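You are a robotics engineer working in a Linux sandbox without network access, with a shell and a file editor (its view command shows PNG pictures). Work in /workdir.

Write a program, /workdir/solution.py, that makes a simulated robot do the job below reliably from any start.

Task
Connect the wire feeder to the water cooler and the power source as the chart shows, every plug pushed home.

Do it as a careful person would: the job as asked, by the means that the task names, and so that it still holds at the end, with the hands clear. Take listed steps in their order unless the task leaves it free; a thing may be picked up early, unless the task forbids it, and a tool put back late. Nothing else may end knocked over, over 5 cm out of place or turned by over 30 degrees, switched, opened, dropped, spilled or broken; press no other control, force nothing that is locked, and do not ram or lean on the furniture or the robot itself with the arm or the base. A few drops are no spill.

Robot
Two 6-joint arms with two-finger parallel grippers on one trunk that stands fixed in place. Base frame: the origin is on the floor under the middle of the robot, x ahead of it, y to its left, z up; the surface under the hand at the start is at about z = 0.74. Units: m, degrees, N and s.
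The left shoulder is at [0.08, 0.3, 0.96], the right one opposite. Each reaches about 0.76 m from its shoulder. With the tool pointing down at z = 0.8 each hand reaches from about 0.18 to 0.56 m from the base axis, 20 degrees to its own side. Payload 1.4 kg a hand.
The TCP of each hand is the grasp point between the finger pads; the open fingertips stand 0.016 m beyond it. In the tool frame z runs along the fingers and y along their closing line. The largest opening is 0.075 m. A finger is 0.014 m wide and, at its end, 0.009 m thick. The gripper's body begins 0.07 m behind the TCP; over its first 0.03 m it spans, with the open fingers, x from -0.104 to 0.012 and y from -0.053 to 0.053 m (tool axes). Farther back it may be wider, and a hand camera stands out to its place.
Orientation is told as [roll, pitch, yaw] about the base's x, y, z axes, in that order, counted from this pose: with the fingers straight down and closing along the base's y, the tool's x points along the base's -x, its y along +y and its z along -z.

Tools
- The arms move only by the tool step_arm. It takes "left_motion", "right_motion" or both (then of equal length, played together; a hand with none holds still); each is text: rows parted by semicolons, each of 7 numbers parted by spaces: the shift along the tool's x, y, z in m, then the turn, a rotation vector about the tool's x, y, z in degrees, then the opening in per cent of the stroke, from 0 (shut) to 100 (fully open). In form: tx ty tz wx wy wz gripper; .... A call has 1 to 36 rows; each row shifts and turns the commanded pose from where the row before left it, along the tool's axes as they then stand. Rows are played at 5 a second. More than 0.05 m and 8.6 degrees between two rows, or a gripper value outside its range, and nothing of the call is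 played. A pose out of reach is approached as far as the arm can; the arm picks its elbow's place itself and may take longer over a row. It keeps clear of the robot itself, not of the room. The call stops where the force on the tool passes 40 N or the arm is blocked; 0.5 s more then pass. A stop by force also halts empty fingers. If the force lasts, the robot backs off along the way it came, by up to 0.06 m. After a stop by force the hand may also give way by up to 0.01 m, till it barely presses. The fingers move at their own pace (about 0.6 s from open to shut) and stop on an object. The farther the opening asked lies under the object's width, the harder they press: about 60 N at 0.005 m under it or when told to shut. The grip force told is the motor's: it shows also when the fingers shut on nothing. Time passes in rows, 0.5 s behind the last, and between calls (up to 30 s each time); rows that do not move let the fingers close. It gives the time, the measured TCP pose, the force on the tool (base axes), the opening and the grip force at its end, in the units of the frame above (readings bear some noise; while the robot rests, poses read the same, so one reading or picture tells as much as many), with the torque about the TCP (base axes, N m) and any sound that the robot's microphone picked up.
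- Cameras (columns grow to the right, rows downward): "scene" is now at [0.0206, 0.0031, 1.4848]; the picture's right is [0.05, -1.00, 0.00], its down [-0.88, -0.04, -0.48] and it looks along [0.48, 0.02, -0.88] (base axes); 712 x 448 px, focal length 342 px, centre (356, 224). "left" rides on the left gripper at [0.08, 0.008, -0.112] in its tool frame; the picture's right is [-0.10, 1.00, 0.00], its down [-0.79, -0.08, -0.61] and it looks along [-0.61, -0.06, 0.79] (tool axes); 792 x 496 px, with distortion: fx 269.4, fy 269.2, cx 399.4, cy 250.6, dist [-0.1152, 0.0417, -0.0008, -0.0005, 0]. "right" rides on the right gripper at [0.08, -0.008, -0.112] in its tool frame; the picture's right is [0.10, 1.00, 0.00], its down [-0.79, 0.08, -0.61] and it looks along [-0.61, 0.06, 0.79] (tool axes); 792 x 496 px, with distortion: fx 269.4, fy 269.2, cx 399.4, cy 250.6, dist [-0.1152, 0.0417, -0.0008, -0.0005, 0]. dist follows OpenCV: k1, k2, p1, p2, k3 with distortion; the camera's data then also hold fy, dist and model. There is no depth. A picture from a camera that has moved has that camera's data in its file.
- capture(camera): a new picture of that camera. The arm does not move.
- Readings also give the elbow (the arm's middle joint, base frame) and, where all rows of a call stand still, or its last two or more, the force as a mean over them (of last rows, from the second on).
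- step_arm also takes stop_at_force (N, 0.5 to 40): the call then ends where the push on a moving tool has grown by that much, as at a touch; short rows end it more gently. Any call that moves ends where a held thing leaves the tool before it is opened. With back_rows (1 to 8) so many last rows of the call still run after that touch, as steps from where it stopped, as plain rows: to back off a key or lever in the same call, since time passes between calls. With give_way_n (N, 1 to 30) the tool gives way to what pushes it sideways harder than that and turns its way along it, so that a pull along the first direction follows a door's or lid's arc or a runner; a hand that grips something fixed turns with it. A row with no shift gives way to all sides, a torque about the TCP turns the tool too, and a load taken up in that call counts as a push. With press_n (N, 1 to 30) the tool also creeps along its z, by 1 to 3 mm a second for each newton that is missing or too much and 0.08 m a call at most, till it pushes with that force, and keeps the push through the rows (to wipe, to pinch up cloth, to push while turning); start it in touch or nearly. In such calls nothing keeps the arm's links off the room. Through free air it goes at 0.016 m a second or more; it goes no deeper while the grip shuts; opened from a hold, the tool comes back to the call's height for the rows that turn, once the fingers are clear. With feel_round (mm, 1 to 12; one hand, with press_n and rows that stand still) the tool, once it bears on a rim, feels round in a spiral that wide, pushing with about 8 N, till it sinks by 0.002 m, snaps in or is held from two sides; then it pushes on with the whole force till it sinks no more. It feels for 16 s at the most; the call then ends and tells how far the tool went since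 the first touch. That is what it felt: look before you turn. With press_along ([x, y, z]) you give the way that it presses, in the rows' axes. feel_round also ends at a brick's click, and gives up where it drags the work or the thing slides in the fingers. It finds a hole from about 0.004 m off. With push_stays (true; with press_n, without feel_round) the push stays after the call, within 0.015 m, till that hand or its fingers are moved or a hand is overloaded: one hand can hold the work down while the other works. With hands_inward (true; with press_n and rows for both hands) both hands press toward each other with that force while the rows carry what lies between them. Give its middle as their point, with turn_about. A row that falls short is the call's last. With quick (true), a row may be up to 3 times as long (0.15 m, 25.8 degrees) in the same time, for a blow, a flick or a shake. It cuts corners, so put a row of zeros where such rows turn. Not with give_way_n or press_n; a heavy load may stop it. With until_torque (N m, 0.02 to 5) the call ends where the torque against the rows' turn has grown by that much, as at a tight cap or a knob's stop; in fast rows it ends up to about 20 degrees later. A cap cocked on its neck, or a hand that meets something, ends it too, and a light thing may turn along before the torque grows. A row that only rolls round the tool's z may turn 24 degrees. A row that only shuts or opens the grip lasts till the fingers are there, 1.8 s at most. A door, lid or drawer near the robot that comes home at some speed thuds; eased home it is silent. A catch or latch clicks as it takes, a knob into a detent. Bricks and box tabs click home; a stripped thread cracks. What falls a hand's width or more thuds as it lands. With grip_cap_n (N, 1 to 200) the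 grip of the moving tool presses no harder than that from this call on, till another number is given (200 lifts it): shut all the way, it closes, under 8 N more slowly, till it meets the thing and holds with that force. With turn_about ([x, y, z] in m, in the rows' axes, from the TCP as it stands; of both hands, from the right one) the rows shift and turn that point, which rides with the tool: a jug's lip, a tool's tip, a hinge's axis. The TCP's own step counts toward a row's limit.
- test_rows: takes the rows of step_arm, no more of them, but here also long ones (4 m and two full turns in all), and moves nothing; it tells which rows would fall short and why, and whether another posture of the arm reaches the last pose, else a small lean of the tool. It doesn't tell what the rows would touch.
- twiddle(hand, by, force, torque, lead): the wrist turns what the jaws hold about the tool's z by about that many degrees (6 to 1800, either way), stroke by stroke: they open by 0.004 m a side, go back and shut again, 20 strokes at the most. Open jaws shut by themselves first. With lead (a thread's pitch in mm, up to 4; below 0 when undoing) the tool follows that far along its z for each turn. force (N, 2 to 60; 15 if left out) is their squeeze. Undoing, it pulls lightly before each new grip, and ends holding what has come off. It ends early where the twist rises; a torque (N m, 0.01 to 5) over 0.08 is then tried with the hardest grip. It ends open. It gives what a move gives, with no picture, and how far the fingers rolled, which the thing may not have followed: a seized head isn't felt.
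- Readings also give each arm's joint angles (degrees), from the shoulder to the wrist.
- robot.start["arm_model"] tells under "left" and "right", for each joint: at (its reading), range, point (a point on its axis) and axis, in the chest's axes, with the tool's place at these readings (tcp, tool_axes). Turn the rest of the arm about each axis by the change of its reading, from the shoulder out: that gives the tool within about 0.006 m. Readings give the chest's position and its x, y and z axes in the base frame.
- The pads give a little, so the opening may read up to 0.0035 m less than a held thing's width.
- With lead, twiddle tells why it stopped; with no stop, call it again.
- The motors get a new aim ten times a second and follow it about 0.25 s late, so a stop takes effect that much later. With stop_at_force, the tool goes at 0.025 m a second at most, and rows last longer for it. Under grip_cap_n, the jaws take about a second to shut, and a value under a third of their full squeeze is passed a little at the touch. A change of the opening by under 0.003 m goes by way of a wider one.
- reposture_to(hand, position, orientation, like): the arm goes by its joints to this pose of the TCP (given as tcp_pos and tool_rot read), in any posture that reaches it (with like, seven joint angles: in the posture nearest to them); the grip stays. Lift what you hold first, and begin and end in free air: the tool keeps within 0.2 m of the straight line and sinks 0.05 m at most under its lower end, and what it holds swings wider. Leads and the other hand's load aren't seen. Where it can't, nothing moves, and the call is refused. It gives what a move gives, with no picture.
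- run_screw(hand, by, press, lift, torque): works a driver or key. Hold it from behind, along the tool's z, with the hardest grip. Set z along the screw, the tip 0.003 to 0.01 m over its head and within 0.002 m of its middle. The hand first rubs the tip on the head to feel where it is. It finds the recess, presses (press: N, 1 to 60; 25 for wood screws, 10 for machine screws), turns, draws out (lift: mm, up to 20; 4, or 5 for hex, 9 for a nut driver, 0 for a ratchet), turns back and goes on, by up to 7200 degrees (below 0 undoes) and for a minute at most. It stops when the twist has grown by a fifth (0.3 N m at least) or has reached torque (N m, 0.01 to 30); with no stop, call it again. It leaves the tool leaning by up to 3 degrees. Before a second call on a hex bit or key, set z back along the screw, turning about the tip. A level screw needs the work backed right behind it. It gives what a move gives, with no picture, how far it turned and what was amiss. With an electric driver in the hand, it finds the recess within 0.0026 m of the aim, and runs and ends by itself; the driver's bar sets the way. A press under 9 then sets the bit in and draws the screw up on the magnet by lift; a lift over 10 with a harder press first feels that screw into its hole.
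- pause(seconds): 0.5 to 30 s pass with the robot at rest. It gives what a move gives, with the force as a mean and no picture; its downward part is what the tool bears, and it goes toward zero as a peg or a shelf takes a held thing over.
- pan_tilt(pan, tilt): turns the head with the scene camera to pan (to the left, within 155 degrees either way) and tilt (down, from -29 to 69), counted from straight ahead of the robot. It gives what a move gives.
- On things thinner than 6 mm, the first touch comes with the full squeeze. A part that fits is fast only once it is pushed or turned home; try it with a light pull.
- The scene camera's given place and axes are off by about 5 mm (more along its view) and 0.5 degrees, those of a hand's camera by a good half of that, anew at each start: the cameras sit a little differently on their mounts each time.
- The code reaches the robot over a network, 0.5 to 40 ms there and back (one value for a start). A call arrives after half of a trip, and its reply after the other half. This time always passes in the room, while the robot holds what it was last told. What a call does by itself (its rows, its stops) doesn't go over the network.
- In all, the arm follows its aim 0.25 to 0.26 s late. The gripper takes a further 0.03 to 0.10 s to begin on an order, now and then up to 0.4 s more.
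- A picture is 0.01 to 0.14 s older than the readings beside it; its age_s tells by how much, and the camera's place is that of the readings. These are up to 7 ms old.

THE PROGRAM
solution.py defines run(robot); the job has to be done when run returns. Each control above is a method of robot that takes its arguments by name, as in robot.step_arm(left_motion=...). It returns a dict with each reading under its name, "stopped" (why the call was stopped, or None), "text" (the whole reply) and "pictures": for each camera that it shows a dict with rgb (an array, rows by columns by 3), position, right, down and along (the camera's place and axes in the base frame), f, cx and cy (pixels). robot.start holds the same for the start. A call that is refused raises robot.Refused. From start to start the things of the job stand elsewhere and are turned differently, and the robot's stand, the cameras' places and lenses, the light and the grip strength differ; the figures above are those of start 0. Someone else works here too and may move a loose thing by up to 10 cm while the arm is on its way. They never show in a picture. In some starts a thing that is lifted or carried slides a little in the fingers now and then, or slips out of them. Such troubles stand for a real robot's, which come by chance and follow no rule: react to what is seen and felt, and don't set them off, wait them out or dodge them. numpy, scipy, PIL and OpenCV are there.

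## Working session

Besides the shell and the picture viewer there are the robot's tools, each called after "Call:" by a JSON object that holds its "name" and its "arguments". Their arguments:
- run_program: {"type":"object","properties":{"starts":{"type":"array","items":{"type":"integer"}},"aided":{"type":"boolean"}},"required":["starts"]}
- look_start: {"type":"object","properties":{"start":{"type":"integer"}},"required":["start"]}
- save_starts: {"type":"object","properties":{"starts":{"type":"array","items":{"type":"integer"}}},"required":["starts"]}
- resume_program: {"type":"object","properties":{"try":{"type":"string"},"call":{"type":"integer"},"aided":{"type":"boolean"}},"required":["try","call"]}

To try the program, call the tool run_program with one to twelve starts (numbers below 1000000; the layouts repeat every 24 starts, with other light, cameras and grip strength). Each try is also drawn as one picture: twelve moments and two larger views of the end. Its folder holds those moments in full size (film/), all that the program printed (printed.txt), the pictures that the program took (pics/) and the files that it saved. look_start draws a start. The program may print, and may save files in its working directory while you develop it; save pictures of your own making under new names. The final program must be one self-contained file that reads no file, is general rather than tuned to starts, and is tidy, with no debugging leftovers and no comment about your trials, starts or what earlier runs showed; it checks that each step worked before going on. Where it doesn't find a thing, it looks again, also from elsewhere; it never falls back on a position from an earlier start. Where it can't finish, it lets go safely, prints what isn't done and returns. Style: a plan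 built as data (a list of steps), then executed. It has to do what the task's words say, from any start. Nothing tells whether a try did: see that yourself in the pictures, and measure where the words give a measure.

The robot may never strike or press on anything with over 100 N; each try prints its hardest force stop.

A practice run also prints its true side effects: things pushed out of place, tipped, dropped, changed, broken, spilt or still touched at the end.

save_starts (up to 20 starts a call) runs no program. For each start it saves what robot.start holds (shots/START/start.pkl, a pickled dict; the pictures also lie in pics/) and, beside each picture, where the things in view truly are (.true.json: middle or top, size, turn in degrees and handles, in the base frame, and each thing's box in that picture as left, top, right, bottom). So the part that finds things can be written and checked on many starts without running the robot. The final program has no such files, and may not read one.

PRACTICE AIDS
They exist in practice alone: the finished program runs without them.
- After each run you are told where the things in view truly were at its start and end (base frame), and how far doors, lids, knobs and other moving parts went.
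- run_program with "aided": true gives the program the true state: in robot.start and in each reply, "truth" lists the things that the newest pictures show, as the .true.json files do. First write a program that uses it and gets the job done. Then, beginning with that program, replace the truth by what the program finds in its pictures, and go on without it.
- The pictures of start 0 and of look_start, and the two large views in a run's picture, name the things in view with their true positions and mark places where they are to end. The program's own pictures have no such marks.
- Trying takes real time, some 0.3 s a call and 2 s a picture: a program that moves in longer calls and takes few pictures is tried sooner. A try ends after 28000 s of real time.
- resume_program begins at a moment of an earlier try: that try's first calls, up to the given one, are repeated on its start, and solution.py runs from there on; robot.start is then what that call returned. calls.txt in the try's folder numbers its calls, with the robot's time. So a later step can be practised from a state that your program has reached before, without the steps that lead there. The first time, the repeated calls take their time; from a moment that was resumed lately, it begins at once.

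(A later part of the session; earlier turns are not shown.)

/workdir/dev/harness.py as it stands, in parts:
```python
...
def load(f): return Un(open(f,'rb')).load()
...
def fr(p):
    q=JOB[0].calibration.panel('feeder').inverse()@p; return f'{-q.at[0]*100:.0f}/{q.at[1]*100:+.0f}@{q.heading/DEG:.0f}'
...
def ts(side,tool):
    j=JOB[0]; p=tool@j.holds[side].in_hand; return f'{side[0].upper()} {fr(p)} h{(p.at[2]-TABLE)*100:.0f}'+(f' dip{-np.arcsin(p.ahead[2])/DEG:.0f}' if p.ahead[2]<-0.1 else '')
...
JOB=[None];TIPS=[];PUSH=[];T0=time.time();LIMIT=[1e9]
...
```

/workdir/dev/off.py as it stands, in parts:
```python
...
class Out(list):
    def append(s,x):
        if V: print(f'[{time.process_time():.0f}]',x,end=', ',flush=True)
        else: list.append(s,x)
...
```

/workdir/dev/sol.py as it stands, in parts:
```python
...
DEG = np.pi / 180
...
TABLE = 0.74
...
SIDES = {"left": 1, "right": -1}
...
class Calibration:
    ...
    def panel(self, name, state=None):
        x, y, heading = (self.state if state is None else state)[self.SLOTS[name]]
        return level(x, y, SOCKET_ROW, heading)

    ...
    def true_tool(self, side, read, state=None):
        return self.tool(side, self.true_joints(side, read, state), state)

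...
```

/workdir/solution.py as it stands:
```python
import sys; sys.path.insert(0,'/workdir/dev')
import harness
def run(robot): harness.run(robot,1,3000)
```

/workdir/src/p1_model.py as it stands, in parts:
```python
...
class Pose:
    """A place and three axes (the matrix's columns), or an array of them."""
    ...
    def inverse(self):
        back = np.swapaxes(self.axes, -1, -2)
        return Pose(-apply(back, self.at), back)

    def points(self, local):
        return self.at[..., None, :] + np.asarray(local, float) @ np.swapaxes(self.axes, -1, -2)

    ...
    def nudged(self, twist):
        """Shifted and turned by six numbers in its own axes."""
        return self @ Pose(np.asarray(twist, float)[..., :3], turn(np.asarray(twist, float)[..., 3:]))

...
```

```bash
cd /workdir; for s in 2 3 5 20; do python3 dev/sm.py "024_start$s" -c | cut -c1-2600; done; grep -h "end grey" runs/024_start1/log.txt; grep -c -i "pop" runs/024_start*/log.txt; cat runs/024_start0/printed.txt | tail -5
```

```text
##### 024_start2
black 25s: [11] L~f 21/+26@87 s34 flip m2 0.90 draw >L 22/+50@90 h7 [19] R~p 23/-3@-92 s34 flip m2 0.72 down >R 23/-36@-95 h8 L 19/+16@85 h8 [32] R!p 23/-33@-96 m12 0.40 !!  row 1 (right hand):  40 N ; [41] R!p 23/-33@-96 m12 0.41 down >L 18/+47@90 h8 R 8/+1@-55 h8 [54] L!f 19/+45@90 m14 0.90 >L 9/-11@0 h6 R 24/-46@-90 h7 pushLf62 roll-15 ok x1 >R 9/-34@-6 h6 pushRp87 roll40 ok x1
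green 212s: [117] L~f 12/+2@95 s92 flip m-1 0.96 draw >L 22/+46@90 h7 [125] R~p 15/+10@-73 s92 flip m-2 0.88 down >R 21/-36@-85 h7 L 26/-2@95 h10 [138] R!p 23/-41@-84 m14 0.78 down >L 22/+46@90 h7 R 11/+11@-40 h7 [151] NOHOLD draw >R 20/-46@-90 h7 [156] NOHOLD draw >R 14/-46@-90 h7 [161] NOHOLD down >R 23/-44@-90 h7 THUD THUD !! the green lead is not in view and in reach; [175] NOHOLD !! the green lead is not in view and in reach; [183] NOHOLD !! the green lead is not in view and in reach; [191] NOHOLD !! the green lead is not in view and in reach; [199] NOHOLD !! the green lead is not in view and in reach; [207] NOHOLD !! the green lead is not in view and in reach; [215] NOHOLD !! the green lead is not in view and in reach; [223] NOHOLD !! the green lead is not in view and in reach; [231] NOHOLD !! the green lead is not in view and in reach; [239] NOHOLD !! the green lead is not in view and in reach; [247] NOHOLD !! the green lead is not in view and in reach; [255] NOHOLD !! the green lead is not in view and in reach; [263] NOHOLD !! the green lead is not in view and in reach; [271] NOHOLD !! the green lead is not in view and in reach; [279] NOHOLD !! the green lead is not in view and in reach; [287] NOHOLD !! the green lead is not in view and in reach;
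grey 655s: [290] L~f 19/+12@92 s28 flip m3 0.82 draw >L 22/+50@90 h7 [298] R~p 20/+0@-87 s28 flip m3 0.86 down >R 17/-42@-100 h8 L 9/+6@80 h8 [311] R~p 18/-43@-87 s28 m3 0.50 down >R 23/-48@-90 h8 L 23/-1@90 h8 [324] R!p 23/-49@-92 r-7 m9 0.71 down >L 16/+46@85 h8 R 7/+3@-45 h8 [337] L!f 17/+44@79 r-7 m9 0.76 high4 >L 8/-5@-0 h13 R 24/-40@-100 h7 pushLf345 ok x1 >R 7/-28@-6 h13 pushRp371 roll-5 ok x3
red 861s: [404] L!c 12/+38@78 m14 0.81 down >L 22/+47@90 h7
blue 887s: [418] L~c 2/+40@94 s36 flip l40 m1 0.69 draw >L 22/+42@90 h7 [426] R~f 17/-4@-89 s44 flip m2 0.73 down >R 21/-43@-105 h7 L 10/+1@75 h7 [439] R!f 20/-43@-113 m5 0.52 down >L 14/+39@85 h7 R 9/-1@-60 h15 [452] L!c 14/+38@87 r7 m5 0.67 >R 8/+11@-0 h6 L 24/+42@80 h7 pushRf460 !! the plug did not find the socket; x14 down >L 16/+47@85 h7 R 7/+10@-45 h7 down >R 23/-44@-90 h7 [529] R!f 24/-45@-93 m14 0.61 [536] L~c 17/-3@76 s80 flip l40 m-4 0.61 down >L 14/+41@90 h7 R 6/+4@-55 h10 [549] L~c 19/+38@104 s104 m-1 0.60 high6 down >L 18/+40@95 h7 R 7/+8@-50 h7 [562] L!c 20/+48@99 m-7 0.62 high20 !! the fingers did not close on it alone; [571] L!c 21/+48@99 m14 0.68 >R 8/+11@0 h6 L 24/+42@80 h7 pushRf579 ok x3 >L 8/+28@2 h7 pushLc614 ok x1
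red 1300s: [638] R~f 19/+3@-85 s28 flip m3 0.80 draw >R 18/-50@-110 h7 [646] L~c 23/-2@107 s28 flip l20 m2 0.76 down >R 17/-42@-100 h7 L 9/+5@80 h7 [659] R!f 17/-40@-109 r7 m11 0.48 down >L 20/+44@80 h7 R 15/+1@-50 h7 [672] L!c 21/+42@75 m14 0.77 high4 >R 8/+5@0 h13 L 18/+38@70 h7 pushRf680 !! the plug did not find the socket; x14 down >L 22/+45@90 h7 R 10/+10@-40 h11 down >R 23/-44@-90 h7 [750] R!f 24/-44@-87 m14 0.67 [757] L~c 27/+3@95 s28 flip r-15 m-1 0.73 down >L 20/+46@85 h7 R 11/+4@-45 h7 [770] L!c 21/+44@79 m14 0.79 !! it is not where it was seen; [774] L!c 29/+43@107 r30 m-1 0.48 high11 !! the fingers did not close on it alone; [783] L!c 30/+43@107 r30 m-1 0.42 high11 !! the fingers did not close on it alone;
##### 024_start3
black 24s: [11] L~f 23/+15@88 s34 flip m2 0.85 draw >L 22/+54@110 h7 [19] NOHOLD draw >L 16/+52@100 h7 [24] NOHOLD draw >L 10/+52@100 h7 [29] NOHOLD down >L 22/+43@90 h8 THUD, THUD THUD, THUD !! the black lead is not in view and in reach; [43] NOHOLD !! the black lead is not in view and in reach; [51] NOHOLD !! the black lead is not in view and in reach; [59] NOHOLD !! the black lead is not in view and in reach; [67] NOHOLD !! the black lead is not in view and in reach; [75] NOHOLD !! the black lead is not in view and in reach; [83] NOHOLD !! the black lead is not in view and in reach; [91] NOHOLD !! the black lead is not in view and in reach; [99] NOHOLD !! the black lead is not in view and in reach; [107] NOHOLD !! the black lead is not in view and in reach; [115] NOHOLD !! the black lead is not in view and in reach; [123] NOHOLD !! the black lead is not in view and in reach; [131] NOHOLD !! the black lead is not in view and in reach; [139] NOHOLD !! the black lead is not in view and in reach; [147] NOHOLD !! the black lead is not in view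 and in reach; [155] NOHOLD !! the black lead is not in view and in reach; [163] NOHOLD !! the black lead is not in view and in reach; [171] NOHOLD !! the black lead is not in view and in reach; [179] NOHOLD !! the black lead is not in view and in reach; [187] NOHOLD !! the black lead is not in view and in reach;
green 677s: [190] L~f 15/+48@99 s36 flip m2 0.80 draw >L 22/+54@110 h7 [198] R~p 8/+8@-82 s28 flip m-6 0.73 high5 down >R 19/-40@-90 h7 L 19/+7@90 h7 [211] R!p 19/-38@-89 m14 0.76 down >L 22/+43@90 h7 R 10/+2@-40 h7 [224] L!f 23/+42@91 m14 0.78 >L 8/+0@0 h6 R 22/-32@-80 h7 pushLf232 ok x1 >R 1/-18@-21 h6 pushRp258 roll20 ok x1 [279] R~*red 5/+21@51 s128 l40 m-4 0.62 down >R 20/+26@84 h7 THUD, THUD THUD, THUD, THUD
grey 870s: [293] L~f 16/+27@94 s28 flip m3 0.66 !!  row 1 (left hand):  40 N ; [302] L~f 15/+21@101 s86 flip m-0 0.65 draw >L 22/+48@90 h7 [310] R~p 17/+4@-81 s28 flip m3 0.67 down >R 19/-36@-90 h8 L 19/+7@90 h8 [323] R!p 19/-35@-86 r7 m8 0.64 down >L 22/+44@100 h7 R 7/+7@-45 h7 [336] L!f 23/+48@91 r7 m8 0.63 >L 8/-5@-0 h13 R 24/-38@-90 h7 pushLf344 ok x2 >R 3/-24@-21 h13 pushRp371 roll-5 ok x1
red 1051s: [402] NOHOLD !! the red lead is not in view and in reach; [410] NOHOLD !! the red lead is not in view and in reach; [418] NOHOLD !! the red lead is not in view and in reach;
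blue 1110s: [427] NOHOLD !! the blue lead is not in view and in reach; [435] NOHOLD !! the blue lead is not in view and in reach; [443] NOHOLD !! the blue lead is not in view and in reach; [451] NOHOLD !! the blue lead is not in view and in reach; [459] NOHOLD !! the blue lead is not in view and in reach; [467] NOHOLD !! the blue lead is not in view and in reach; [475] NOHOLD !! the blue lead is not in view and in reach; [483] NOHOLD !! the blue lead is not in view and in reach; [491] NOHOLD !! the blue lead is not in view and in reach; [499] NOHOLD !! the blue lead is not in view and in reach; [507] NOHOLD !! the blue lead is not in view and in reach;
##### 024_start5
black 25s: [11] L~f 24/+20@89 s34 flip m2 0.84 draw >L 22/+52@90 h7 [19] R~p 24/-0@-93 s34 flip m2 0.73 down >R 21/-38@-90 h8 L 21/+14@90 h8 [32] R!p 21/-35@-89 m14 0.76 down >L 22/+48@95 h8 R 8/+3@-50 h8 [45] L!f 23/+46@95 m14 0.81 >L 9/-11@0 h7 R 24/-46@-90 h7 pushLf53 roll-5 ok x4 >R 10/-30@-16 h7 pushRp89 roll35 ok x13 [151] R~*blue 6/-14@-89 s28 r30 m-5 0.29 high4 !! the fingers did not close on it alone; [160] L~*blue 9/+35@94 s28 m3 0.52 down >L 12/+33@104 h7 [173] L~*blue 12/+34@102 s28 m3 0.60 down >L 16/+35@109 h7 [186] L~*blue 16/+36@108 s28 m3 0.48 down >L 17/+40@108 h7 [199] L~*blue 4/-2@-80 s80 l40 r15 m-5 0.58 high7 !! the fingers did not close on it alone;
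green 427s: [208] L~f 5/+9@71 s116 flip l-20 r15 m-6 0.81 high8 !! the fingers did not close on it alone; [217] L~f 4/+13@84 s80 flip r30 m-7 0.78 high7 !! the fingers did not close on it alone; [226] L~f 2/+16@71 s44 flip r30 m-14 0.85 high7 draw >L 22/+52@90 h7 [234] R~p 14/+7@-90 s44 flip m2 0.76 high5 !! !! The green lead has slipped out of the right h; [243] R~p 14/+6@-84 s28 flip l-20 m2 0.80 high11 !! the fingers did not close on it alone; [252] R~p 16/+17@-83 s140 flip m-15 0.73 high5 !! the fingers did not close on it alone; [261] R~p 15/+13@-75 s104 flip m-15 0.76 high7 down >R 21/-39@-90 h7 L 21/-0@90 h7 THUD !!  row 7 (right hand): the held thing left the too; !! !! The green lead has slipped out of the right h; [271] R~p 11/-5@-83 s36 flip l-20 m1 0.76 high7 down >R 23/-48@-100 h7 L 15/-3@80 h7 THUD !!  row 15 (right hand): the held thing left the to; !! !! The green lead has slipped out of the right h; [281] R~p 27/-13@-165 s92 flip l-20 r30 m-21 0.00 THUD high14 !! the fingers did not close on it alone; !! !! The green lead has slipped out of the left ha; [292] L~f 4/+3@53 s104 flip l-20 r15 m-6 0.86 [299] R~p 24/-12@-155 s128 flip r30 m-20 0.00 high14 !! the fingers did not close on it alone; [308] R~p 20/-10@-145 s164 flip l40 r30 m-28 0.00 high20 !! the fingers did not close on it alone; [317] R~p 29/-14@-165 s80 flip l-20 r30 m-16 0.00 blind high11 !! the fingers did not close on it alone; [326] R~p 24/-12@-155 s128 flip r30 m-20 0.00 high11 !! the fingers did not close on it alone; [335] R~p 20/-10@-145 s176 flip l40 r30 m-33 0.00 SHORT high21 !! the fingers did not close on it alone; [344] R~p 27/-13@-165 s92 flip l-20 r30 m-16 0.00 !! it is not where it was seen; [348] R~p 24/-12@-160 s128 flip r30 m-21 0.00 high12 !! the fingers did not close on it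 alone; [357] R~p 21/-10@-145 s164 flip l40 r30 m-30 0.00 SHORT SHORT high49 !! the fingers did not close on it alone; [366] NOHOLD draw >L 22/+46@90 h7 [368] R~p 28/+16@-110 s116 flip r15 m-5 0.00 down >L 24/+45@90 h7 R 24/+19@-90 h7 SHORT !! the right arm fell short; down >L 22/+45@85 h7 R 24/+20@-95 h7 SHORT SHORT !!  row 1 (left hand): the arm was blocked (arm nea; down >R 25/-24@-85 h7 L 27/+2@95 h7 !! there is no clear way; down >L 24/+45@90 h7 R 24/+19@-90 h7 SHORT !! the right arm fell short; down >R 25/-24@-85 h7 L 27/+2@95 h7 !! there is no clear way;
grey 828s: [383] L~f 19/+5@102 s86 flip m-0 0.65 draw >L 22/+48@90 h7 [391] R~p 16/+3@-83 s28 flip l-20 m2 0.66 high12 down >R 23/-46@-100 h8 L 16/-4@80 h8 [404] R!p 24/-43@-82 r-7 m8 0.59 down >L 16/+41@90 h7 R 7/+2@-55 h7 [417] L!f 16/+45@79 r7 m8 0.63 high5 down >L 16/+38@90 h8 R 6/-2@-55 h8 [430] L!f 17/+42@86 r-7 m9 0.61 high5 down >L 12/+36@85 h8 R 6/-3@-60 h11 [443] L!f 12/+40@84 r-7 m9 0.64 >L 8/-5@-0 h13 R 24/-38@-80 h7 pushLf451 ok x2 >R 7/-24@-16 h13 pushRp479 roll-5 ok x1 [504] L~*blue 24/+31@113 s80 flip m0 0.69 down >L 17/+34@94 h7 [517] R~*green 19/+13@-103 s80 flip m0 0.82 down >R 15/-6@-86 h7 [530] L~*green 20/+38@110 s28 m3 0.79 high10 down >L 15/+37@90 h7
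red 1143s: [544] L!c 17/+33@85 r15 m8 0.80 high14 !! the fingers did not close on it alone; [553] L~c 19/+36@92 s28 flip l-20 m2 0.72 down >L 24/+53@90 h7 [566] L~*green 13/+7@-106 s128 l-20 m-4 0.76 down >L 11/+8@-83 h7
blue 1230s: [580] L~c 16/+28@103 s28 flip m3 0.54 draw >L 22/+52@90 h7 [588] R~f 13/+4@-72 s28 flip l-20 m2 0.48 !! !! The blue lead has slipped out of the right ha; [597] R~f 14/+9@-81 s80 flip m0 0.46 down >R 23/-41@-95 h7 L 19/+0@85 h10 [610] R!f 23/-43@-84 m14 0.53 down >L 20/+47@95 h7 R 7/+5@-50 h7 [623] L!c 20/+45@98 m14 0.60 high5 >R 8/+11@0 h6 L 24/+44@100 h7 pushRf631 ok x2 >L 8/+29@-1 h7 pushLc662 ok x2
red 1429s: [689] R~f 23/+2@-89 s28 flip m3 0.67 draw >R 20/-50@-110 h7 [697] L~c 23/-2@106 s28 flip l20 m-1 0.70 down >R 13/-51@-95 h7 L 11/-5@85 h15 [710] R!f 15/-48@-93 m14 0.57 down >L 22/+45@90 h7 R 12/+4@-40 h7 [723] L!c 24/+41@92 r7 m12 0.74 high5 down >L 20/+44@95 h7 R 8/+7@-50 h7 [736] L!c 21/+47@91 m14 0.73 high4
##### 024_start20
black 25s: [11] L~f 26/+26@90 s34 flip m2 0.76 SHORT draw >L 22/+50@90 h7 [19] R~p 25/-3@-93 s34 flip l-20 m2 0.59 down >R 21/-40@-90 h8 L 21/+12@90 h8 [32] R!p 21/-37@-91 m14 0.61 down >L 22/+46@90 h8 R 12/-0@-55 h11 [45] L!f 23/+43@88 m14 0.71 high4 >L 9/-11@0 h7 R 24/-46@-90 h7 pushLf53 ok x1 >R 9/-31@-12 h6 pushRp77 roll35 ok x2
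green 191s: [103] L~f 11/+15@94 s28 flip r15 m-1 0.68 draw >L 22/+50@90 h7 [111] R~p 11/+3@-76 s28 r15 m-4 0.67 high9 !! the fingers did not close on it alone; [120] R~p 12/+10@-60 s92 l20 m-1 0.70 down >R 21/-42@-90 h7 L 21/-3@90 h7 [133] R!p 22/-48@-82 m14 0.69 down >L 18/+46@90 h7 R 9/+3@-55 h7 [146] L!f 18/+44@89 m14 0.73 high4 >L 8/-0@0 h7 R 24/-32@-90 h7 pushLf154 ok x2 >R 6/-19@-12 h6 pushRp178 roll5 ok x1
grey 366s: [198] L~f 21/+22@92 s28 flip m3 0.56 draw >L 22/+50@90 h7 [206] R~p 20/-0@-87 s28 flip l-20 m2 0.72 down >R 19/-40@-90 h8 L 19/+9@90 h8 [219] R!p 19/-40@-100 r-7 m3 0.46 down >L 22/+44@85 h8 R 13/+1@-45 h8 [232] L!f 23/+43@78 r7 m10 0.62 high6 down >L 22/+48@90 h8 R 9/+10@-40 h8 [245] L!f 22/+51@84 r7 m10 0.57 high6 down >L 24/+44@90 h8 R 11/+6@-40 h8 [258] L!f 24/+48@86 r7 m10 0.64 high6 down >L 20/+48@90 h8 R 7/+10@-40 h8 [271] L!f 20/+52@89 r-7 m10 0.68 high6 down >L 24/+48@90 h8 R 11/+10@-40 h8 [284] L!f 24/+51@82 r7 m9 0.63 high6 down >L 22/+48@95 h8 R 9/+9@-50 h8 [297] L~f 21/+48@103 s86 l20 m-1 0.62 down >L 22/+40@95 h7 R 10/+5@-50 h10 [310] L!f 22/+48@86 r7 m9 0.60 high6 down >L 22/+40@85 h8 R 12/+1@-45 h8 [323] L!f 22/+43@75 r-7 m9 0.61 high5 down >L 20/+48@95 h8 R 7/+9@-50 h8 [336] L~f 19/+45@100 s110 flip m-1 0.64 !!  row 1 (left hand):  40 N ; [345] L~f 21/+53@94 s36 l40 m-3 0.65 high5 down >R 23/-38@-85 h8 L 12/+2@45 h8 down >L 24/+49@90 h8
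red 722s: [365] L~c 14/+32@91 s28 l20 m2 0.64 down >L 18/+48@90 h7
blue 755s: [379] L~c -1/+46@86 s28 flip m3 0.36 draw >L 22/+50@90 h7 [387] R~f 9/+7@-78 s36 flip l-20 m1 0.32 down >R 21/-48@-100 h7 L 15/-2@80 h11 [400] R!f 23/-46@-101 m14 0.39 down >L 14/+42@85 h7 R 9/-1@-60 h11 [413] L!c 14/+40@87 m14 0.47 high4 >R 8/+11@-0 h6 L 24/+42@80 h7 pushRf421 ok x1 >L 8/+29@2 h7 pushLc445 ok x2
red 918s: [469] R~f 15/+1@-84 s44 flip m2 0.39 draw >R 16/-48@-110 h7 [477] L~c 16/-7@108 s92 flip l20 m-1 0.66 down >R 17/-39@-95 h7 L 14/+1@85 h7 [490] R!f 16/-37@-103 r7 m12 0.44 down >L 18/+42@95 h7 R 7/+7@-50 h10 [503] L!c 19/+47@96 m14 0.59 high4 >R 8/+5@0 h13 L 22/+38@80 h7 pushRf511 !! the plug did not click home; x8 down >R 25/-38@-90 h7 L 13/-1@40 h7 [566] R!f 26/-41@-91 m14 0.61 >R 8/+6@0 h12 L 22/+38@80 h7 pushRf574 ok x1 >L 8/+21@2 h7 pushLc597 ok x1
grey 1188s: [624] R~p 21/-0@-86 s28 flip l20 m2 0.72 draw >R 18/-50@-120 h7 [632] L~f 23/-1@103 s28 flip m3 0.61 down >R 15/-41@-100 h8 L 9/+5@80 h15 [645] R!p 17/-40@-111 r7 m7 0.51 !! it is not where it was seen; [649] R~p 18/-42@-112 s28 m3 0.53 down >R 23/-46@-90 h8 L 23/+1@90 h8 [662] R!p 23/-47@-89 r-7 m8 0.63 down >L 24/+46@85 h8 R 15/+5@-45 h15 [675] L!f 24/+45@81 r7 m10 0.65 high6 down >L 22/+38@80 h8 R 16/-2@-50 h8 [688] L!f 22/+41@77 r-7 m11 0.59 high5 down >L 24/+50@90 h8 R 11/+12@-40 h8 [701] L!f 25/+53@84 r7 m10 0.55 high6 down >L 22/+42@85 h8 R 13/+5@-45 h15 [714] L!f 22/+44@73 r-7 m10 0.60 high5 down >L 24/+50@90 h8 R 11/+12@-40 h8 [727] L!f 24/+53@85 r7 m10 0.48 high6 down >L 20/+42@85 h8 R 11/+5@-45 h15 [740] L!f 20/+44@72 r-7 m10 0.64 high5 down >L 24/+50@90 h8 R 11/+12@-40 h8 [753] L~f 25/+49@93 s86 flip l-20 m-1 0.60 high5 down >L 22/+42@90 h7 R 10/+8@-40 h14 [766] L!f 22/+48@82 r7 m9 0.65 high6 down >R 25/-38@-90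 h8 L 12/-0@40 h8 down >L 18/+48@90 h8 !! the grey lead is not in CTRL of the feeder.; !! the grey lead is not in CTRL of the power.;
[535 987s] end grey feeder True [-8.3  2.8 -3. ]
[535 987s] end grey power True [-3.1  1.4 -1. ]
runs/024_start0/log.txt:0
runs/024_start1/log.txt:0
runs/024_start19/log.txt:0
runs/024_start2/log.txt:0
runs/024_start20/log.txt:0
runs/024_start3/log.txt:0
runs/024_start4/log.txt:0
runs/024_start5/log.txt:0
runs/024_start7/log.txt:0
runs/024_start9/log.txt:0
```

```bash
cd /workdir; tail -5 runs/024_start0/log.txt; tail -3 runs/024_start0/calls.txt | cut -c1-300; free -m; for s in 1 4 7 9 19 20; do grep -h "\] end" runs/024_start$s/log.txt | awk '{printf "%s/%s ", $4, substr($5,1,1); for(i=7;i<=NF;i++) printf "%s ", $i}'; echo; done; grep -A6 "push Lf" runs/024_start1/log.txt | sed -n 15,24p | cut -c1-900
```

```text
[303 816s] look right False drift [ 0. -0.  0.] [0. 0. 0.] [ 0.5  0.5  0.8 -3.1  2.8 -6.7]
[303 816s] aimed [0.  2.9] -0.4 T(4 0.1 0.0) tilt 90
[306 822s] shut 0.0158 F [-1.3  1.2  5.3] tool err [-0.2  2.8  1. ] [-0.  -0.4  0.4]
[307 823s] down L
[307 823s] carry L 22/+30@90 h7 R 14/-6@-55 h7
311 834.1 s step_arm
312 835.5 s step_arm
313 839.0 s step_arm
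               total        used        free      shared  buff/cache   available
Mem:            3987         238        3812          13         118        3748
Swap:              0           0           0
blue/f [-0.2 0.7 0. ] blue/c [-1.1 0.8 -1. ] red/f [0.1 0.7 0. ] red/c [-1.6 0.8 0. ] green/f [ 0.4 0.6 -1. ] green/p [ 0.5 0.4 -1. ] grey/f [-8.3 2.8 -3. ] grey/p [-3.1 1.4 -1. ] black/f [ 0. 0.7 -1. ] black/p [ 0.2 0.4 -1. ] 
blue/f [-3. -0.8 0. ] blue/c [-3.7 -1.5 -1. ] red/f [-2.6 -1.9 0. ] red/c [-3.2 -1.5 0. ] green/f [-2.2 -0.9 0. ] green/p [-1.8 -2.5 0. ] grey/f [-4.8 -0.8 0. ] grey/p [-3.9 -2.7 0. ] black/f [-2.3 -0.8 -1. ] black/p [-1.8 -3.3 -1. ] 
blue/f [-0.7 -0.3 -1. ] blue/c [-2.2 0.8 -1. ] red/f [-0.1 0.6 0. ] red/c [-1.1 0.7 0. ] green/f [-1.4 -0.5 -1. ] green/p [ 1.4 -0.2 0. ] grey/f [-2.8 0.2 -1. ] grey/p [-1.9 -0. -1. ] black/f [-0.2 0.1 -1. ] black/p [ 0.8 -0. -1. ] 
blue/f [-2. 0.4 -1. ] blue/c [-2.7 0.5 -1. ] red/f [-1.9 0.3 -1. ] red/c [-2.5 0.5 0. ] green/f [-1.7 1.2 -1. ] green/p [-1.9 -1.3 0. ] grey/f [-3.6 1.4 0. ] grey/p [-5. -0.3 -1. ] black/f [-2.4 1.5 -1. ] black/p [-2.4 -1.4 -1. ] 
blue/f [-2.4 -0.2 -1. ] blue/c [-2.6 -0.5 -1. ] red/f [-1.5 -0.2 0. ] red/c [-2.6 -0.5 0. ] green/f [-0.6 -0.3 -1. ] green/p [ 0. -1.3 0. ] grey/f [-3.7 0.8 -1. ] grey/p [-1.8 -0.4 0. ] black/f [-0.8 -0.1 -1. ] black/p [ 0.3 -0.5 -1. ] 
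blue/f [-1.2 0.3 -1. ] blue/c [-0.6 1.2 -1. ] red/f [-0.2 1.3 0. ] red/c [1. 2.1 0. ] green/f [-1.3 1.3 -1. ] green/p [-0.3 -0.4 -1. ] grey/f [-236.3 71.6 -103. ] grey/p [-295.2 226.2 -103. ] black/f [-0.4 2.3 -1. ] black/p [-1.8 0.2 -1. ] 
[196 358s]    tips  rim -3.3 [0.4 -0.8 0.7:(0.9 0.4 2.0 4N)(3.0 1.4 1.1 6N)(5.5 1.0 1.0 4N)(7.9 0.6 0.7 10N)(8.7 0.6 0.5 10N)(10.7 0.4 1.3 13N)(15.0 0.6 3.1 12N) =12.3]
--
[243 462s] push Lf roll 0 held [-0.4  0.  -7.1] T(-3 0.6 2.2) tilt 91
[272 501s]    | heard: snap
[273 503s]    tips  rim 4.3 [0.5 0.9 -0.3:(6.5 1.7 -1.1 11N) =0.1] [0.2 2.2 2.6:(6.4 2.7 2.7 8N) =0.0] [0.2 -0.4 1.4:(6.1 -0.3 0.5 8N) =-0.2] [0.2 4.2 -1.1:(9.1 3.6 -0.5 2N)(11.5 3.6 -2.0 9N)(12.2 3.9 -2.3 11N)(15.0 4.6 -1.6 14N)(20.2 5.1 -0.9 18N) =9.9]
[276 508s] carry R 10/-28@-0 h13
[278 511s] push Rp roll -5 held [ 0.3  0.  -3.6] T(1 -0.7 -0.8) tilt 91
[300 539s]    | heard: snap
[301 542s]    tips  rim -1.8 [0.4 -0.6 1.6:(0.6 -0.4 3.2 8N) =0.2] [0.7 0.8 -0.4:(2.5 1.9 2.1 2N)(4.3 2.0 2.4 8N)(6.0 1.5 2.1 8N)(6.8 1.1 2.3 9N)(8.4 1.3 3.0 14N)(10.4 1.7 4.2 20N)(14.7 1.8 7.1 17N) =8.7]
```

View /workdir/runs/024_start3/film.png

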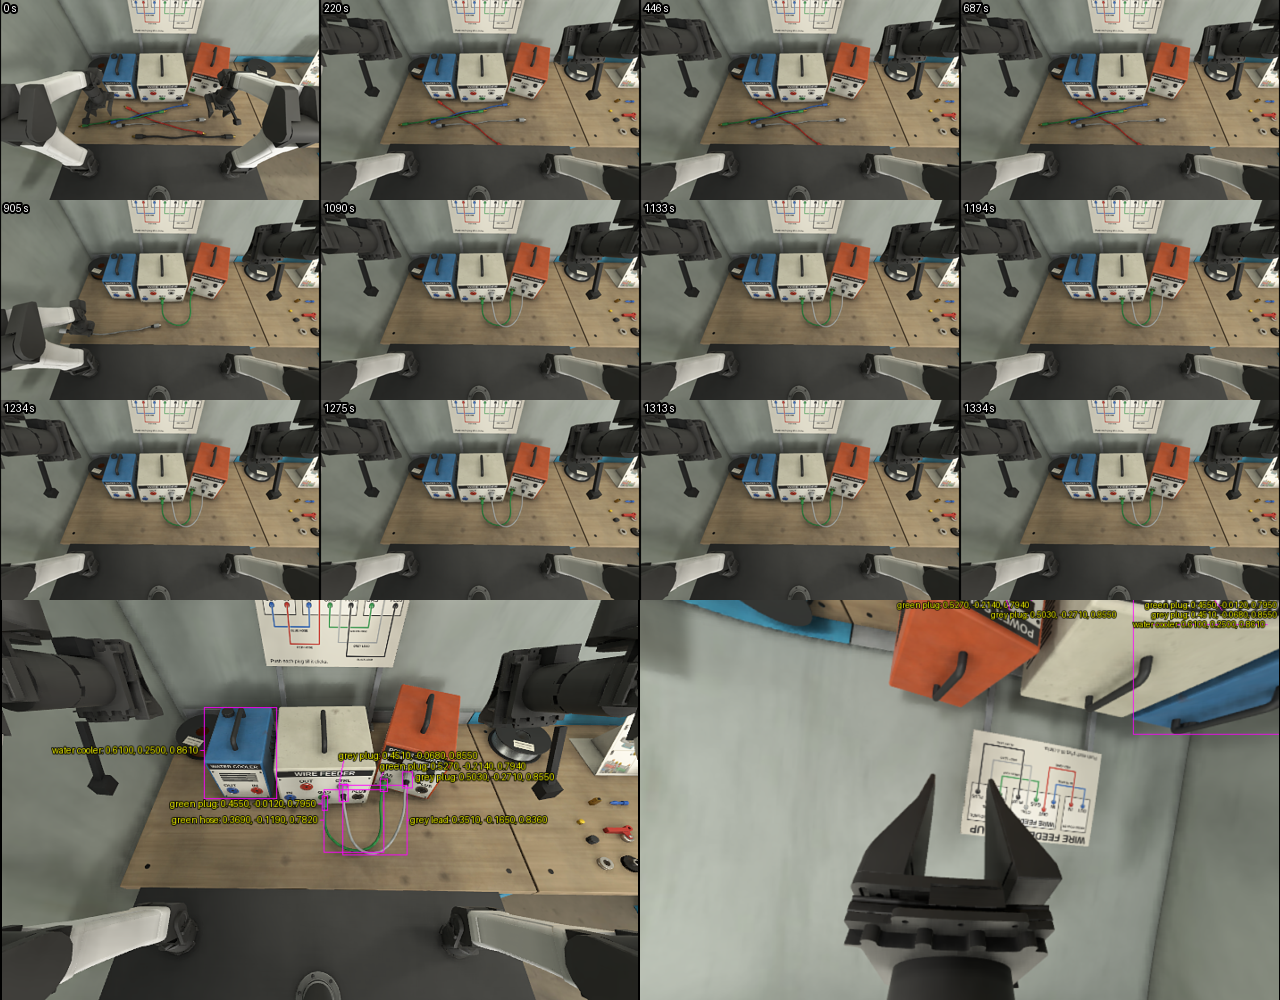

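```bash
cd /workdir; cat dev/d1.py; cat > dev/path.py <<'E'
"""path.py run from to : the held spine along commanded rows (feeder frame)"""
import sys,glob,pickle; sys.path.insert(0,'/workdir/dev')
import harness as H; from sol import *
run,lo,hi=sys.argv[1],int(sys.argv[2]),int(sys.argv[3]); d='/workdir/runs/'+run
L=pickle.load(open(d+'/log.pkl','rb')); snaps=sorted(glob.glob(d+'/snap_*'))
f=[s for s in snaps if int(s.split('snap_')[1][:3])<lo][-1]; job,_=H.load(f); H.JOB[0]=job; print(f.split('/')[-1],list(job.holds))
def pose(r,s): return Pose(np.array(r[s+'_tcp_pos'],float),Rotation.from_euler('xyz',r[s+'_tool_rot'],degrees=True).as_matrix()@np.diag([-1.,1,-1]))
last=None
for n,name,kw,r in L:
    if lo<=n<=hi and name=='step_arm':
        for s in SIDES:
            if s+'_motion' in kw:
                p=pose(last,s); out=[]
                for row in kw[s+'_motion'].split(';'):
                    v=np.array(row.split(),float); p=p.nudged(np.r_[v[:3],v[3:6]*DEG]); t=job.calibration.true_tool(s,p)
                    out.append(H.ts(s,t)[2:] if s in job.holds else H.fr(t)+f' h{(t.at[2]-TABLE)*100:.0f}')
                print(n,s,' | '.join(out[::int(sys.argv[4]) if len(sys.argv)>4 else 1]))
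    if 'left_tcp_pos' in r: last=r
E
python3 dev/path.py 024_start3 17 18; python3 dev/path.py 024_start2 144 150; grep -n "^\[1[0-9] " runs/024_start3/log.txt | cut -c1-200
```

```text
import sys,glob,json; sys.path.insert(0,'/workdir/dev')
import harness as H; from harness import *
from PIL import Image
def pic(run,name):
    d=json.load(open(f'runs/{run}/pics/{name}.json')); d['rgb']=np.array(Image.open(f'runs/{run}/pics/{name}.png').convert('RGB')); return d
def bench_at(run,snap,name):
    job,(cam,pose)=H.load(f'runs/{run}/snap_{snap:03d}_look.pkl'); H.JOB[0]=job
    v=job.view(cam,pic(run,name)); v.pose=pose; return job,Bench(v,job.calibration,job.seated)
if __name__=='__main__':
    job,b=bench_at('021_start7',185,'217_scene'); lead=LEADS['green']
    for p,m in b.plugs(lead): s=b.sighting(lead,p,m); print(fr(p),m,s.credit)
    tie=job.outlet('left'); print(fr(tie)); e=job.free_end(b,'green','power',tie); print(fr(e.plug))
    room=job.room('right'); print(len(ready_holds(room,'green','power',e)),len(moving_holds(room,'green','power',e,tie)))
    print(job.body.read['left'].at,job.joints('left')/DEG,job.calibration.joints('left',job.calibration.tool('left',job.joints('left')))/DEG)
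snap_013_look.pkl []
17 left 23/+15@88 h4 | 23/+16@88 h6 | 23/+16@88 h8
18 left 23/+20@90 h8 | 23/+24@93 h8 | 23/+29@95 h8 | 23/+33@98 h9 | 22/+37@100 h9 | 22/+41@103 h9 | 22/+45@105 h9 | 22/+50@107 h9 | 22/+54@110 h9 | 22/+54@110 h7 | 22/+54@110 h7
snap_140_look.pkl ['left']
144 right 23/-41@95 h4 | 23/-41@95 h6 | 23/-40@96 h8
145 left 26/-3@98 h11 | 26/-3@101 h13 | 26/-4@104 h14 dip9 | 26/-5@107 h15 dip13 | 26/-5@111 h17 dip16 | 24/-3@108 h18 dip17 | 22/+0@105 h18 dip17 | 20/+3@102 h19 dip17 | 18/+6@100 h20 dip17 | 16/+9@97 h21 dip17 | 17/+12@95 h20 dip15 | 18/+15@94 h18 dip12 | 18/+19@92 h16 dip10 | 19/+22@91 h15 dip8 | 20/+25@89 h13 | 21/+29@90 h11 | 21/+32@91 h10 dip6 | 22/+36@92 h8 dip6 | 22/+39@92 h7 | 22/+42@91 h7 | 22/+46@90 h7 | 22/+46@90 h7
145 right 20/-39@87 h9 | 18/-38@80 h11 | 15/-37@73 h12 | 13/-36@68 h13 | 10/-35@64 h15 | 9/-32@68 h15 | 9/-28@73 h16 | 8/-25@78 h17 | 7/-21@84 h18 | 6/-18@90 h19 | 7/-15@94 h18 | 8/-12@99 h17 | 9/-10@105 h16 | 10/-7@110 h15 | 11/-4@115 h14 | 11/-1@122 h12 | 12/+2@129 h10 | 12/+5@136 h8 | 12/+7@138 h8 | 11/+9@139 h8 | 11/+11@140 h7 | 11/+11@140 h7
146 left 22/+45@90 h6 | 22/+45@90 h4 | 22/+45@90 h4
147 left 22/+45@90 h4 | 22/+45@90 h3 | 22/+45@90 h3 | 22/+45@90 h2 | 22/+45@90 h2 | 22/+45@90 h2 | 22/+44@90 h1 | 22/+44@90 h1
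148 left 22/+45@90 h1 | 22/+45@90 h1
149 left 22/+45@90 h3 | 22/+45@90 h5 | 22/+46@90 h7
150 left 20/+45@96 h9 | 18/+45@102 h12 | 16/+45@108 h14 | 14/+45@113 h16 dip6 | 12/+45@119 h19 dip9 | 12/+45@124 h21 dip13 | 11/+45@129 h23 dip17 | 11/+44@134 h26 dip21 | 10/+44@140 h28 dip25 | 10/+44@145 h30 dip29 | 9/+43@151 h33 dip33 | 9/+43@157 h35 dip37 | 9/+43@162 h38 dip42 | 9/+42@168 h40 dip46 | 10/+42@175 h43 dip50 | 10/+41@-177 h45 dip54 | 10/+41@-177 h45 dip54
2:[10 24s] == black real 70
3:[11 24s] hold L~f 23/+15@88 s34 flip l0 r0 m2 match 0.85 T(-1 0.2 0.0) tilt 90
4:[13 38s] aimed [ 0.  -1.1] 0.0 
5:[16 44s] shut 0.0248 F [ 0.4 -0.5  0.2] tool err [ 0.2 -0.2 -0.7] [0.1 0.1 0. ]
6:[17 45s] draw L
7:[17 45s] carry L 22/+54@110 h7
8:[19 48s] nohold
9:[19 48s] draw L
10:[19 48s] carry L 16/+52@100 h7
```

View /workdir/runs/024_start2/film.png

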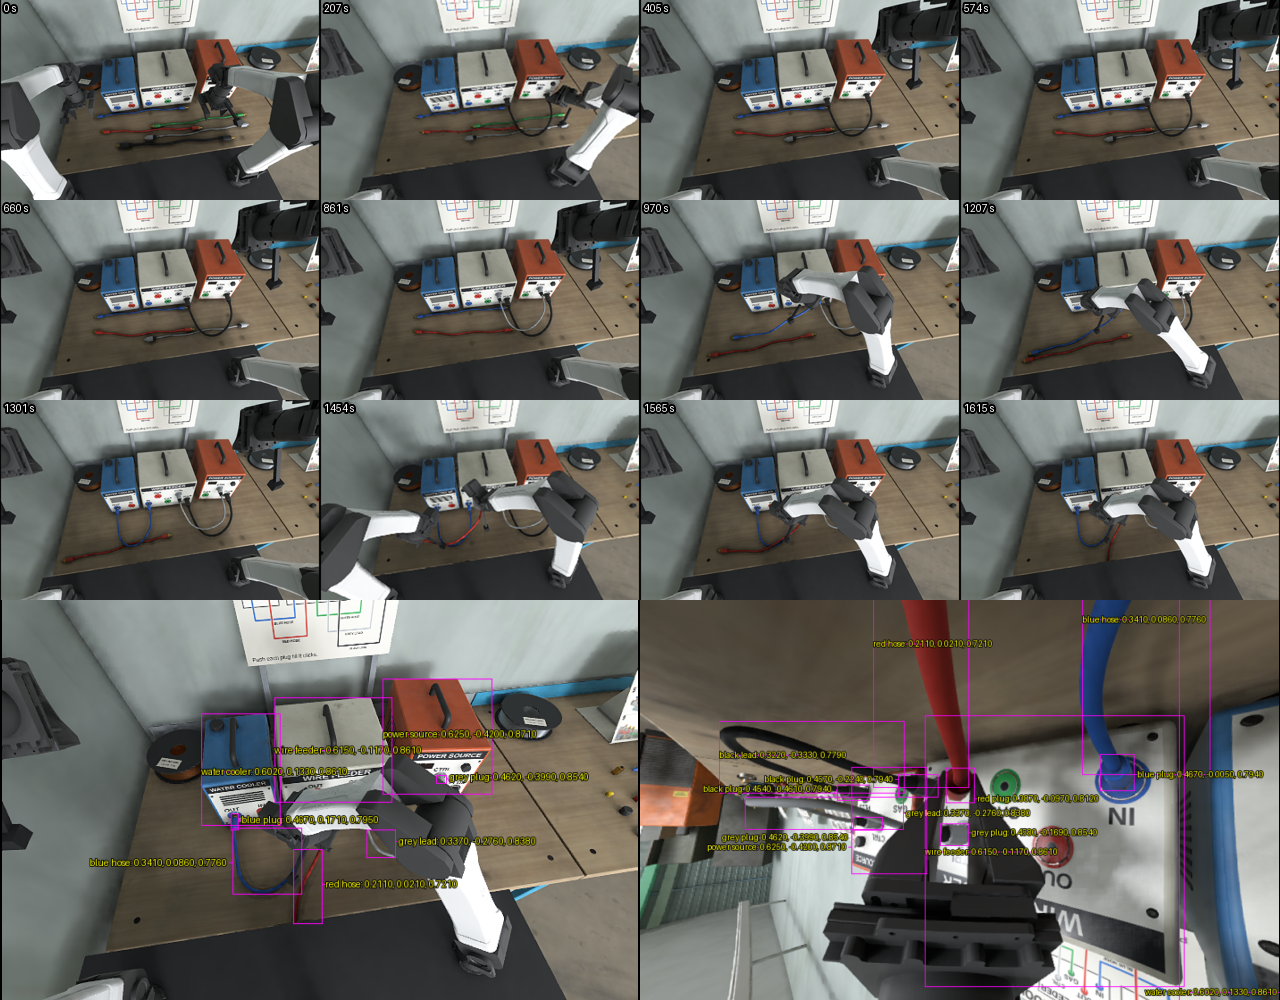

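```bash
cd /workdir; cat > dev/tr.py <<'E'
"""tr.py run colour from to : true places (feeder frame) at each capture"""
import sys,glob,pickle; sys.path.insert(0,'/workdir/dev')
import harness as H; from sol import *
run,col,lo,hi=sys.argv[1],sys.argv[2].split(','),int(sys.argv[3]),int(sys.argv[4]); d='/workdir/runs/'+run
L=pickle.load(open(d+'/log.pkl','rb')); job,_=H.load(sorted(glob.glob(d+'/snap_*'))[6]); F=job.calibration.panel('feeder').inverse()
for n,name,kw,r in L:
    if lo<=n<=hi and name=='capture':
        out=[]
        for t in r['truth']:
            if t['name'].split()[0] in col and 'centre' in t:
                p=F.points([t['centre']])[0]; out.append(f"{t['name'][:3]}{'P' if 'plug' in t['name'] else '~'} {-p[0]*100:.0f}/{p[1]*100:+.0f} h{(t['centre'][2]-TABLE)*100:.0f}")
        print(n,kw['camera'],' | '.join(out))
E
python3 dev/tr.py 024_start2 green,red 125 167; python3 dev/tr.py 024_start2 red 757 790;  python3 dev/tr.py 024_start3 black,red 10 36;  python3 dev/tr.py 024_start3 blue,red 275 293
```

```text
125 scene red~ 15/+15 h1 | redP 11/+40 h1 | redP 17/-9 h1 | gre~ 19/+28 h3 | greP 22/+52 h9 | greP 14/+4 h1
127 right red~ 15/+15 h1 | redP 11/+40 h1 | redP 17/-9 h1 | gre~ 19/+28 h3 | greP 22/+52 h9 | greP 14/+4 h1
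138 scene red~ 15/+16 h1 | redP 12/+40 h1 | redP 16/-9 h1 | gre~ 24/-20 h5 | greP 26/+4 h11 | greP 23/-44 h1
140 right red~ 15/+16 h1 | redP 12/+40 h1 | gre~ 24/-20 h5 | greP 26/+4 h11 | greP 23/-44 h1
151 scene red~ 15/+16 h1 | redP 12/+40 h1 | gre~ 27/+18 h-2 | greP 39/+23 h-22 | greP 9/+9 h7
153 scene red~ 15/+16 h1 | redP 12/+40 h1 | redP 16/-9 h1 | gre~ 29/-32 h-5 | greP 36/-24 h-26 | greP 21/-49 h7
155 left red~ 15/+16 h1 | redP 12/+40 h1 | redP 16/-9 h1 | gre~ 29/-32 h-5 | greP 21/-49 h7
158 scene red~ 15/+16 h1 | redP 12/+40 h1 | redP 16/-9 h1 | gre~ 27/-34 h-3 | greP 14/-49 h7
160 left red~ 15/+16 h1 | redP 12/+40 h1 | redP 16/-9 h1 | gre~ 27/-34 h-3 | greP 14/-49 h7
757 scene red~ 25/-22 h3 | redP 27/+3 h1 | redP 24/-46 h7
759 left red~ 25/-22 h3 | redP 27/+3 h1 | redP 24/-46 h7
770 scene red~ 20/+22 h3 | redP 21/+46 h1 | redP 9/+2 h7
772 left red~ 22/+22 h3 | redP 30/+45 h1 | redP 9/+2 h7
774 scene red~ 22/+22 h3 | redP 30/+45 h1 | redP 9/+2 h7
776 left red~ 22/+22 h3 | redP 30/+45 h1 | redP 9/+2 h7
783 scene red~ 22/+22 h3 | redP 30/+45 h1 | redP 9/+2 h7
785 left red~ 22/+22 h3 | redP 30/+45 h1 | redP 9/+2 h7
10 scene red~ 14/+1 h1 | redP 4/+23 h1 | redP 22/-23 h1 | bla~ 24/-12 h1 | blaP 23/+14 h1 | blaP 24/-38 h1
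11 scene red~ 14/+1 h1 | redP 4/+23 h1 | redP 22/-23 h1 | bla~ 24/-12 h1 | blaP 23/+14 h1 | blaP 24/-38 h1
13 left red~ 14/+1 h1 | redP 4/+23 h1 | redP 22/-23 h1 | bla~ 24/-12 h1 | blaP 23/+14 h1 | blaP 24/-38 h1
19 scene red~ 14/+9 h1 | redP -1/+29 h1 | redP 29/-10 h1 | bla~ 29/+36 h-7 | blaP 23/+53 h7
21 scene red~ 14/+9 h1 | redP -1/+29 h1 | redP 29/-10 h1 | bla~ 27/+37 h-6 | blaP 16/+51 h7
23 right red~ 14/+9 h1 | redP -1/+29 h1 | redP 29/-10 h1 | bla~ 28/+37 h-6 | blaP 16/+51 h7
26 scene red~ 14/+9 h1 | redP -1/+29 h1 | redP 29/-10 h1 | bla~ 24/+38 h-2 | blaP 10/+52 h7
28 right red~ 14/+9 h1 | redP -1/+29 h1 | redP 29/-10 h1 | bla~ 24/+38 h-2 | blaP 10/+52 h7
36 scene red~ 14/+9 h1 | redP -1/+29 h1 | redP 29/-10 h1 | bla~ 29/+34 h-71 | blaP 43/+18 h-60
279 scene blu~ 7/+8 h1 | bluP 14/+32 h1 | bluP 1/-16 h1 | red~ 14/+9 h1 | redP -1/+29 h1 | redP 29/-10 h1
281 right blu~ 7/+8 h1 | bluP 14/+32 h1 | bluP 1/-16 h1 | red~ 14/+9 h1 | redP -1/+29 h1 | redP 29/-10 h1
292 scene blu~ 40/+35 h-71 | bluP 24/+17 h-73 | bluP 56/+53 h-73 | red~ 13/+19 h-72 | redP -12/+22 h-73
293 scene blu~ 40/+35 h-71 | bluP 24/+17 h-73 | bluP 56/+53 h-73 | red~ 13/+19 h-72 | redP -12/+22 h-73
```

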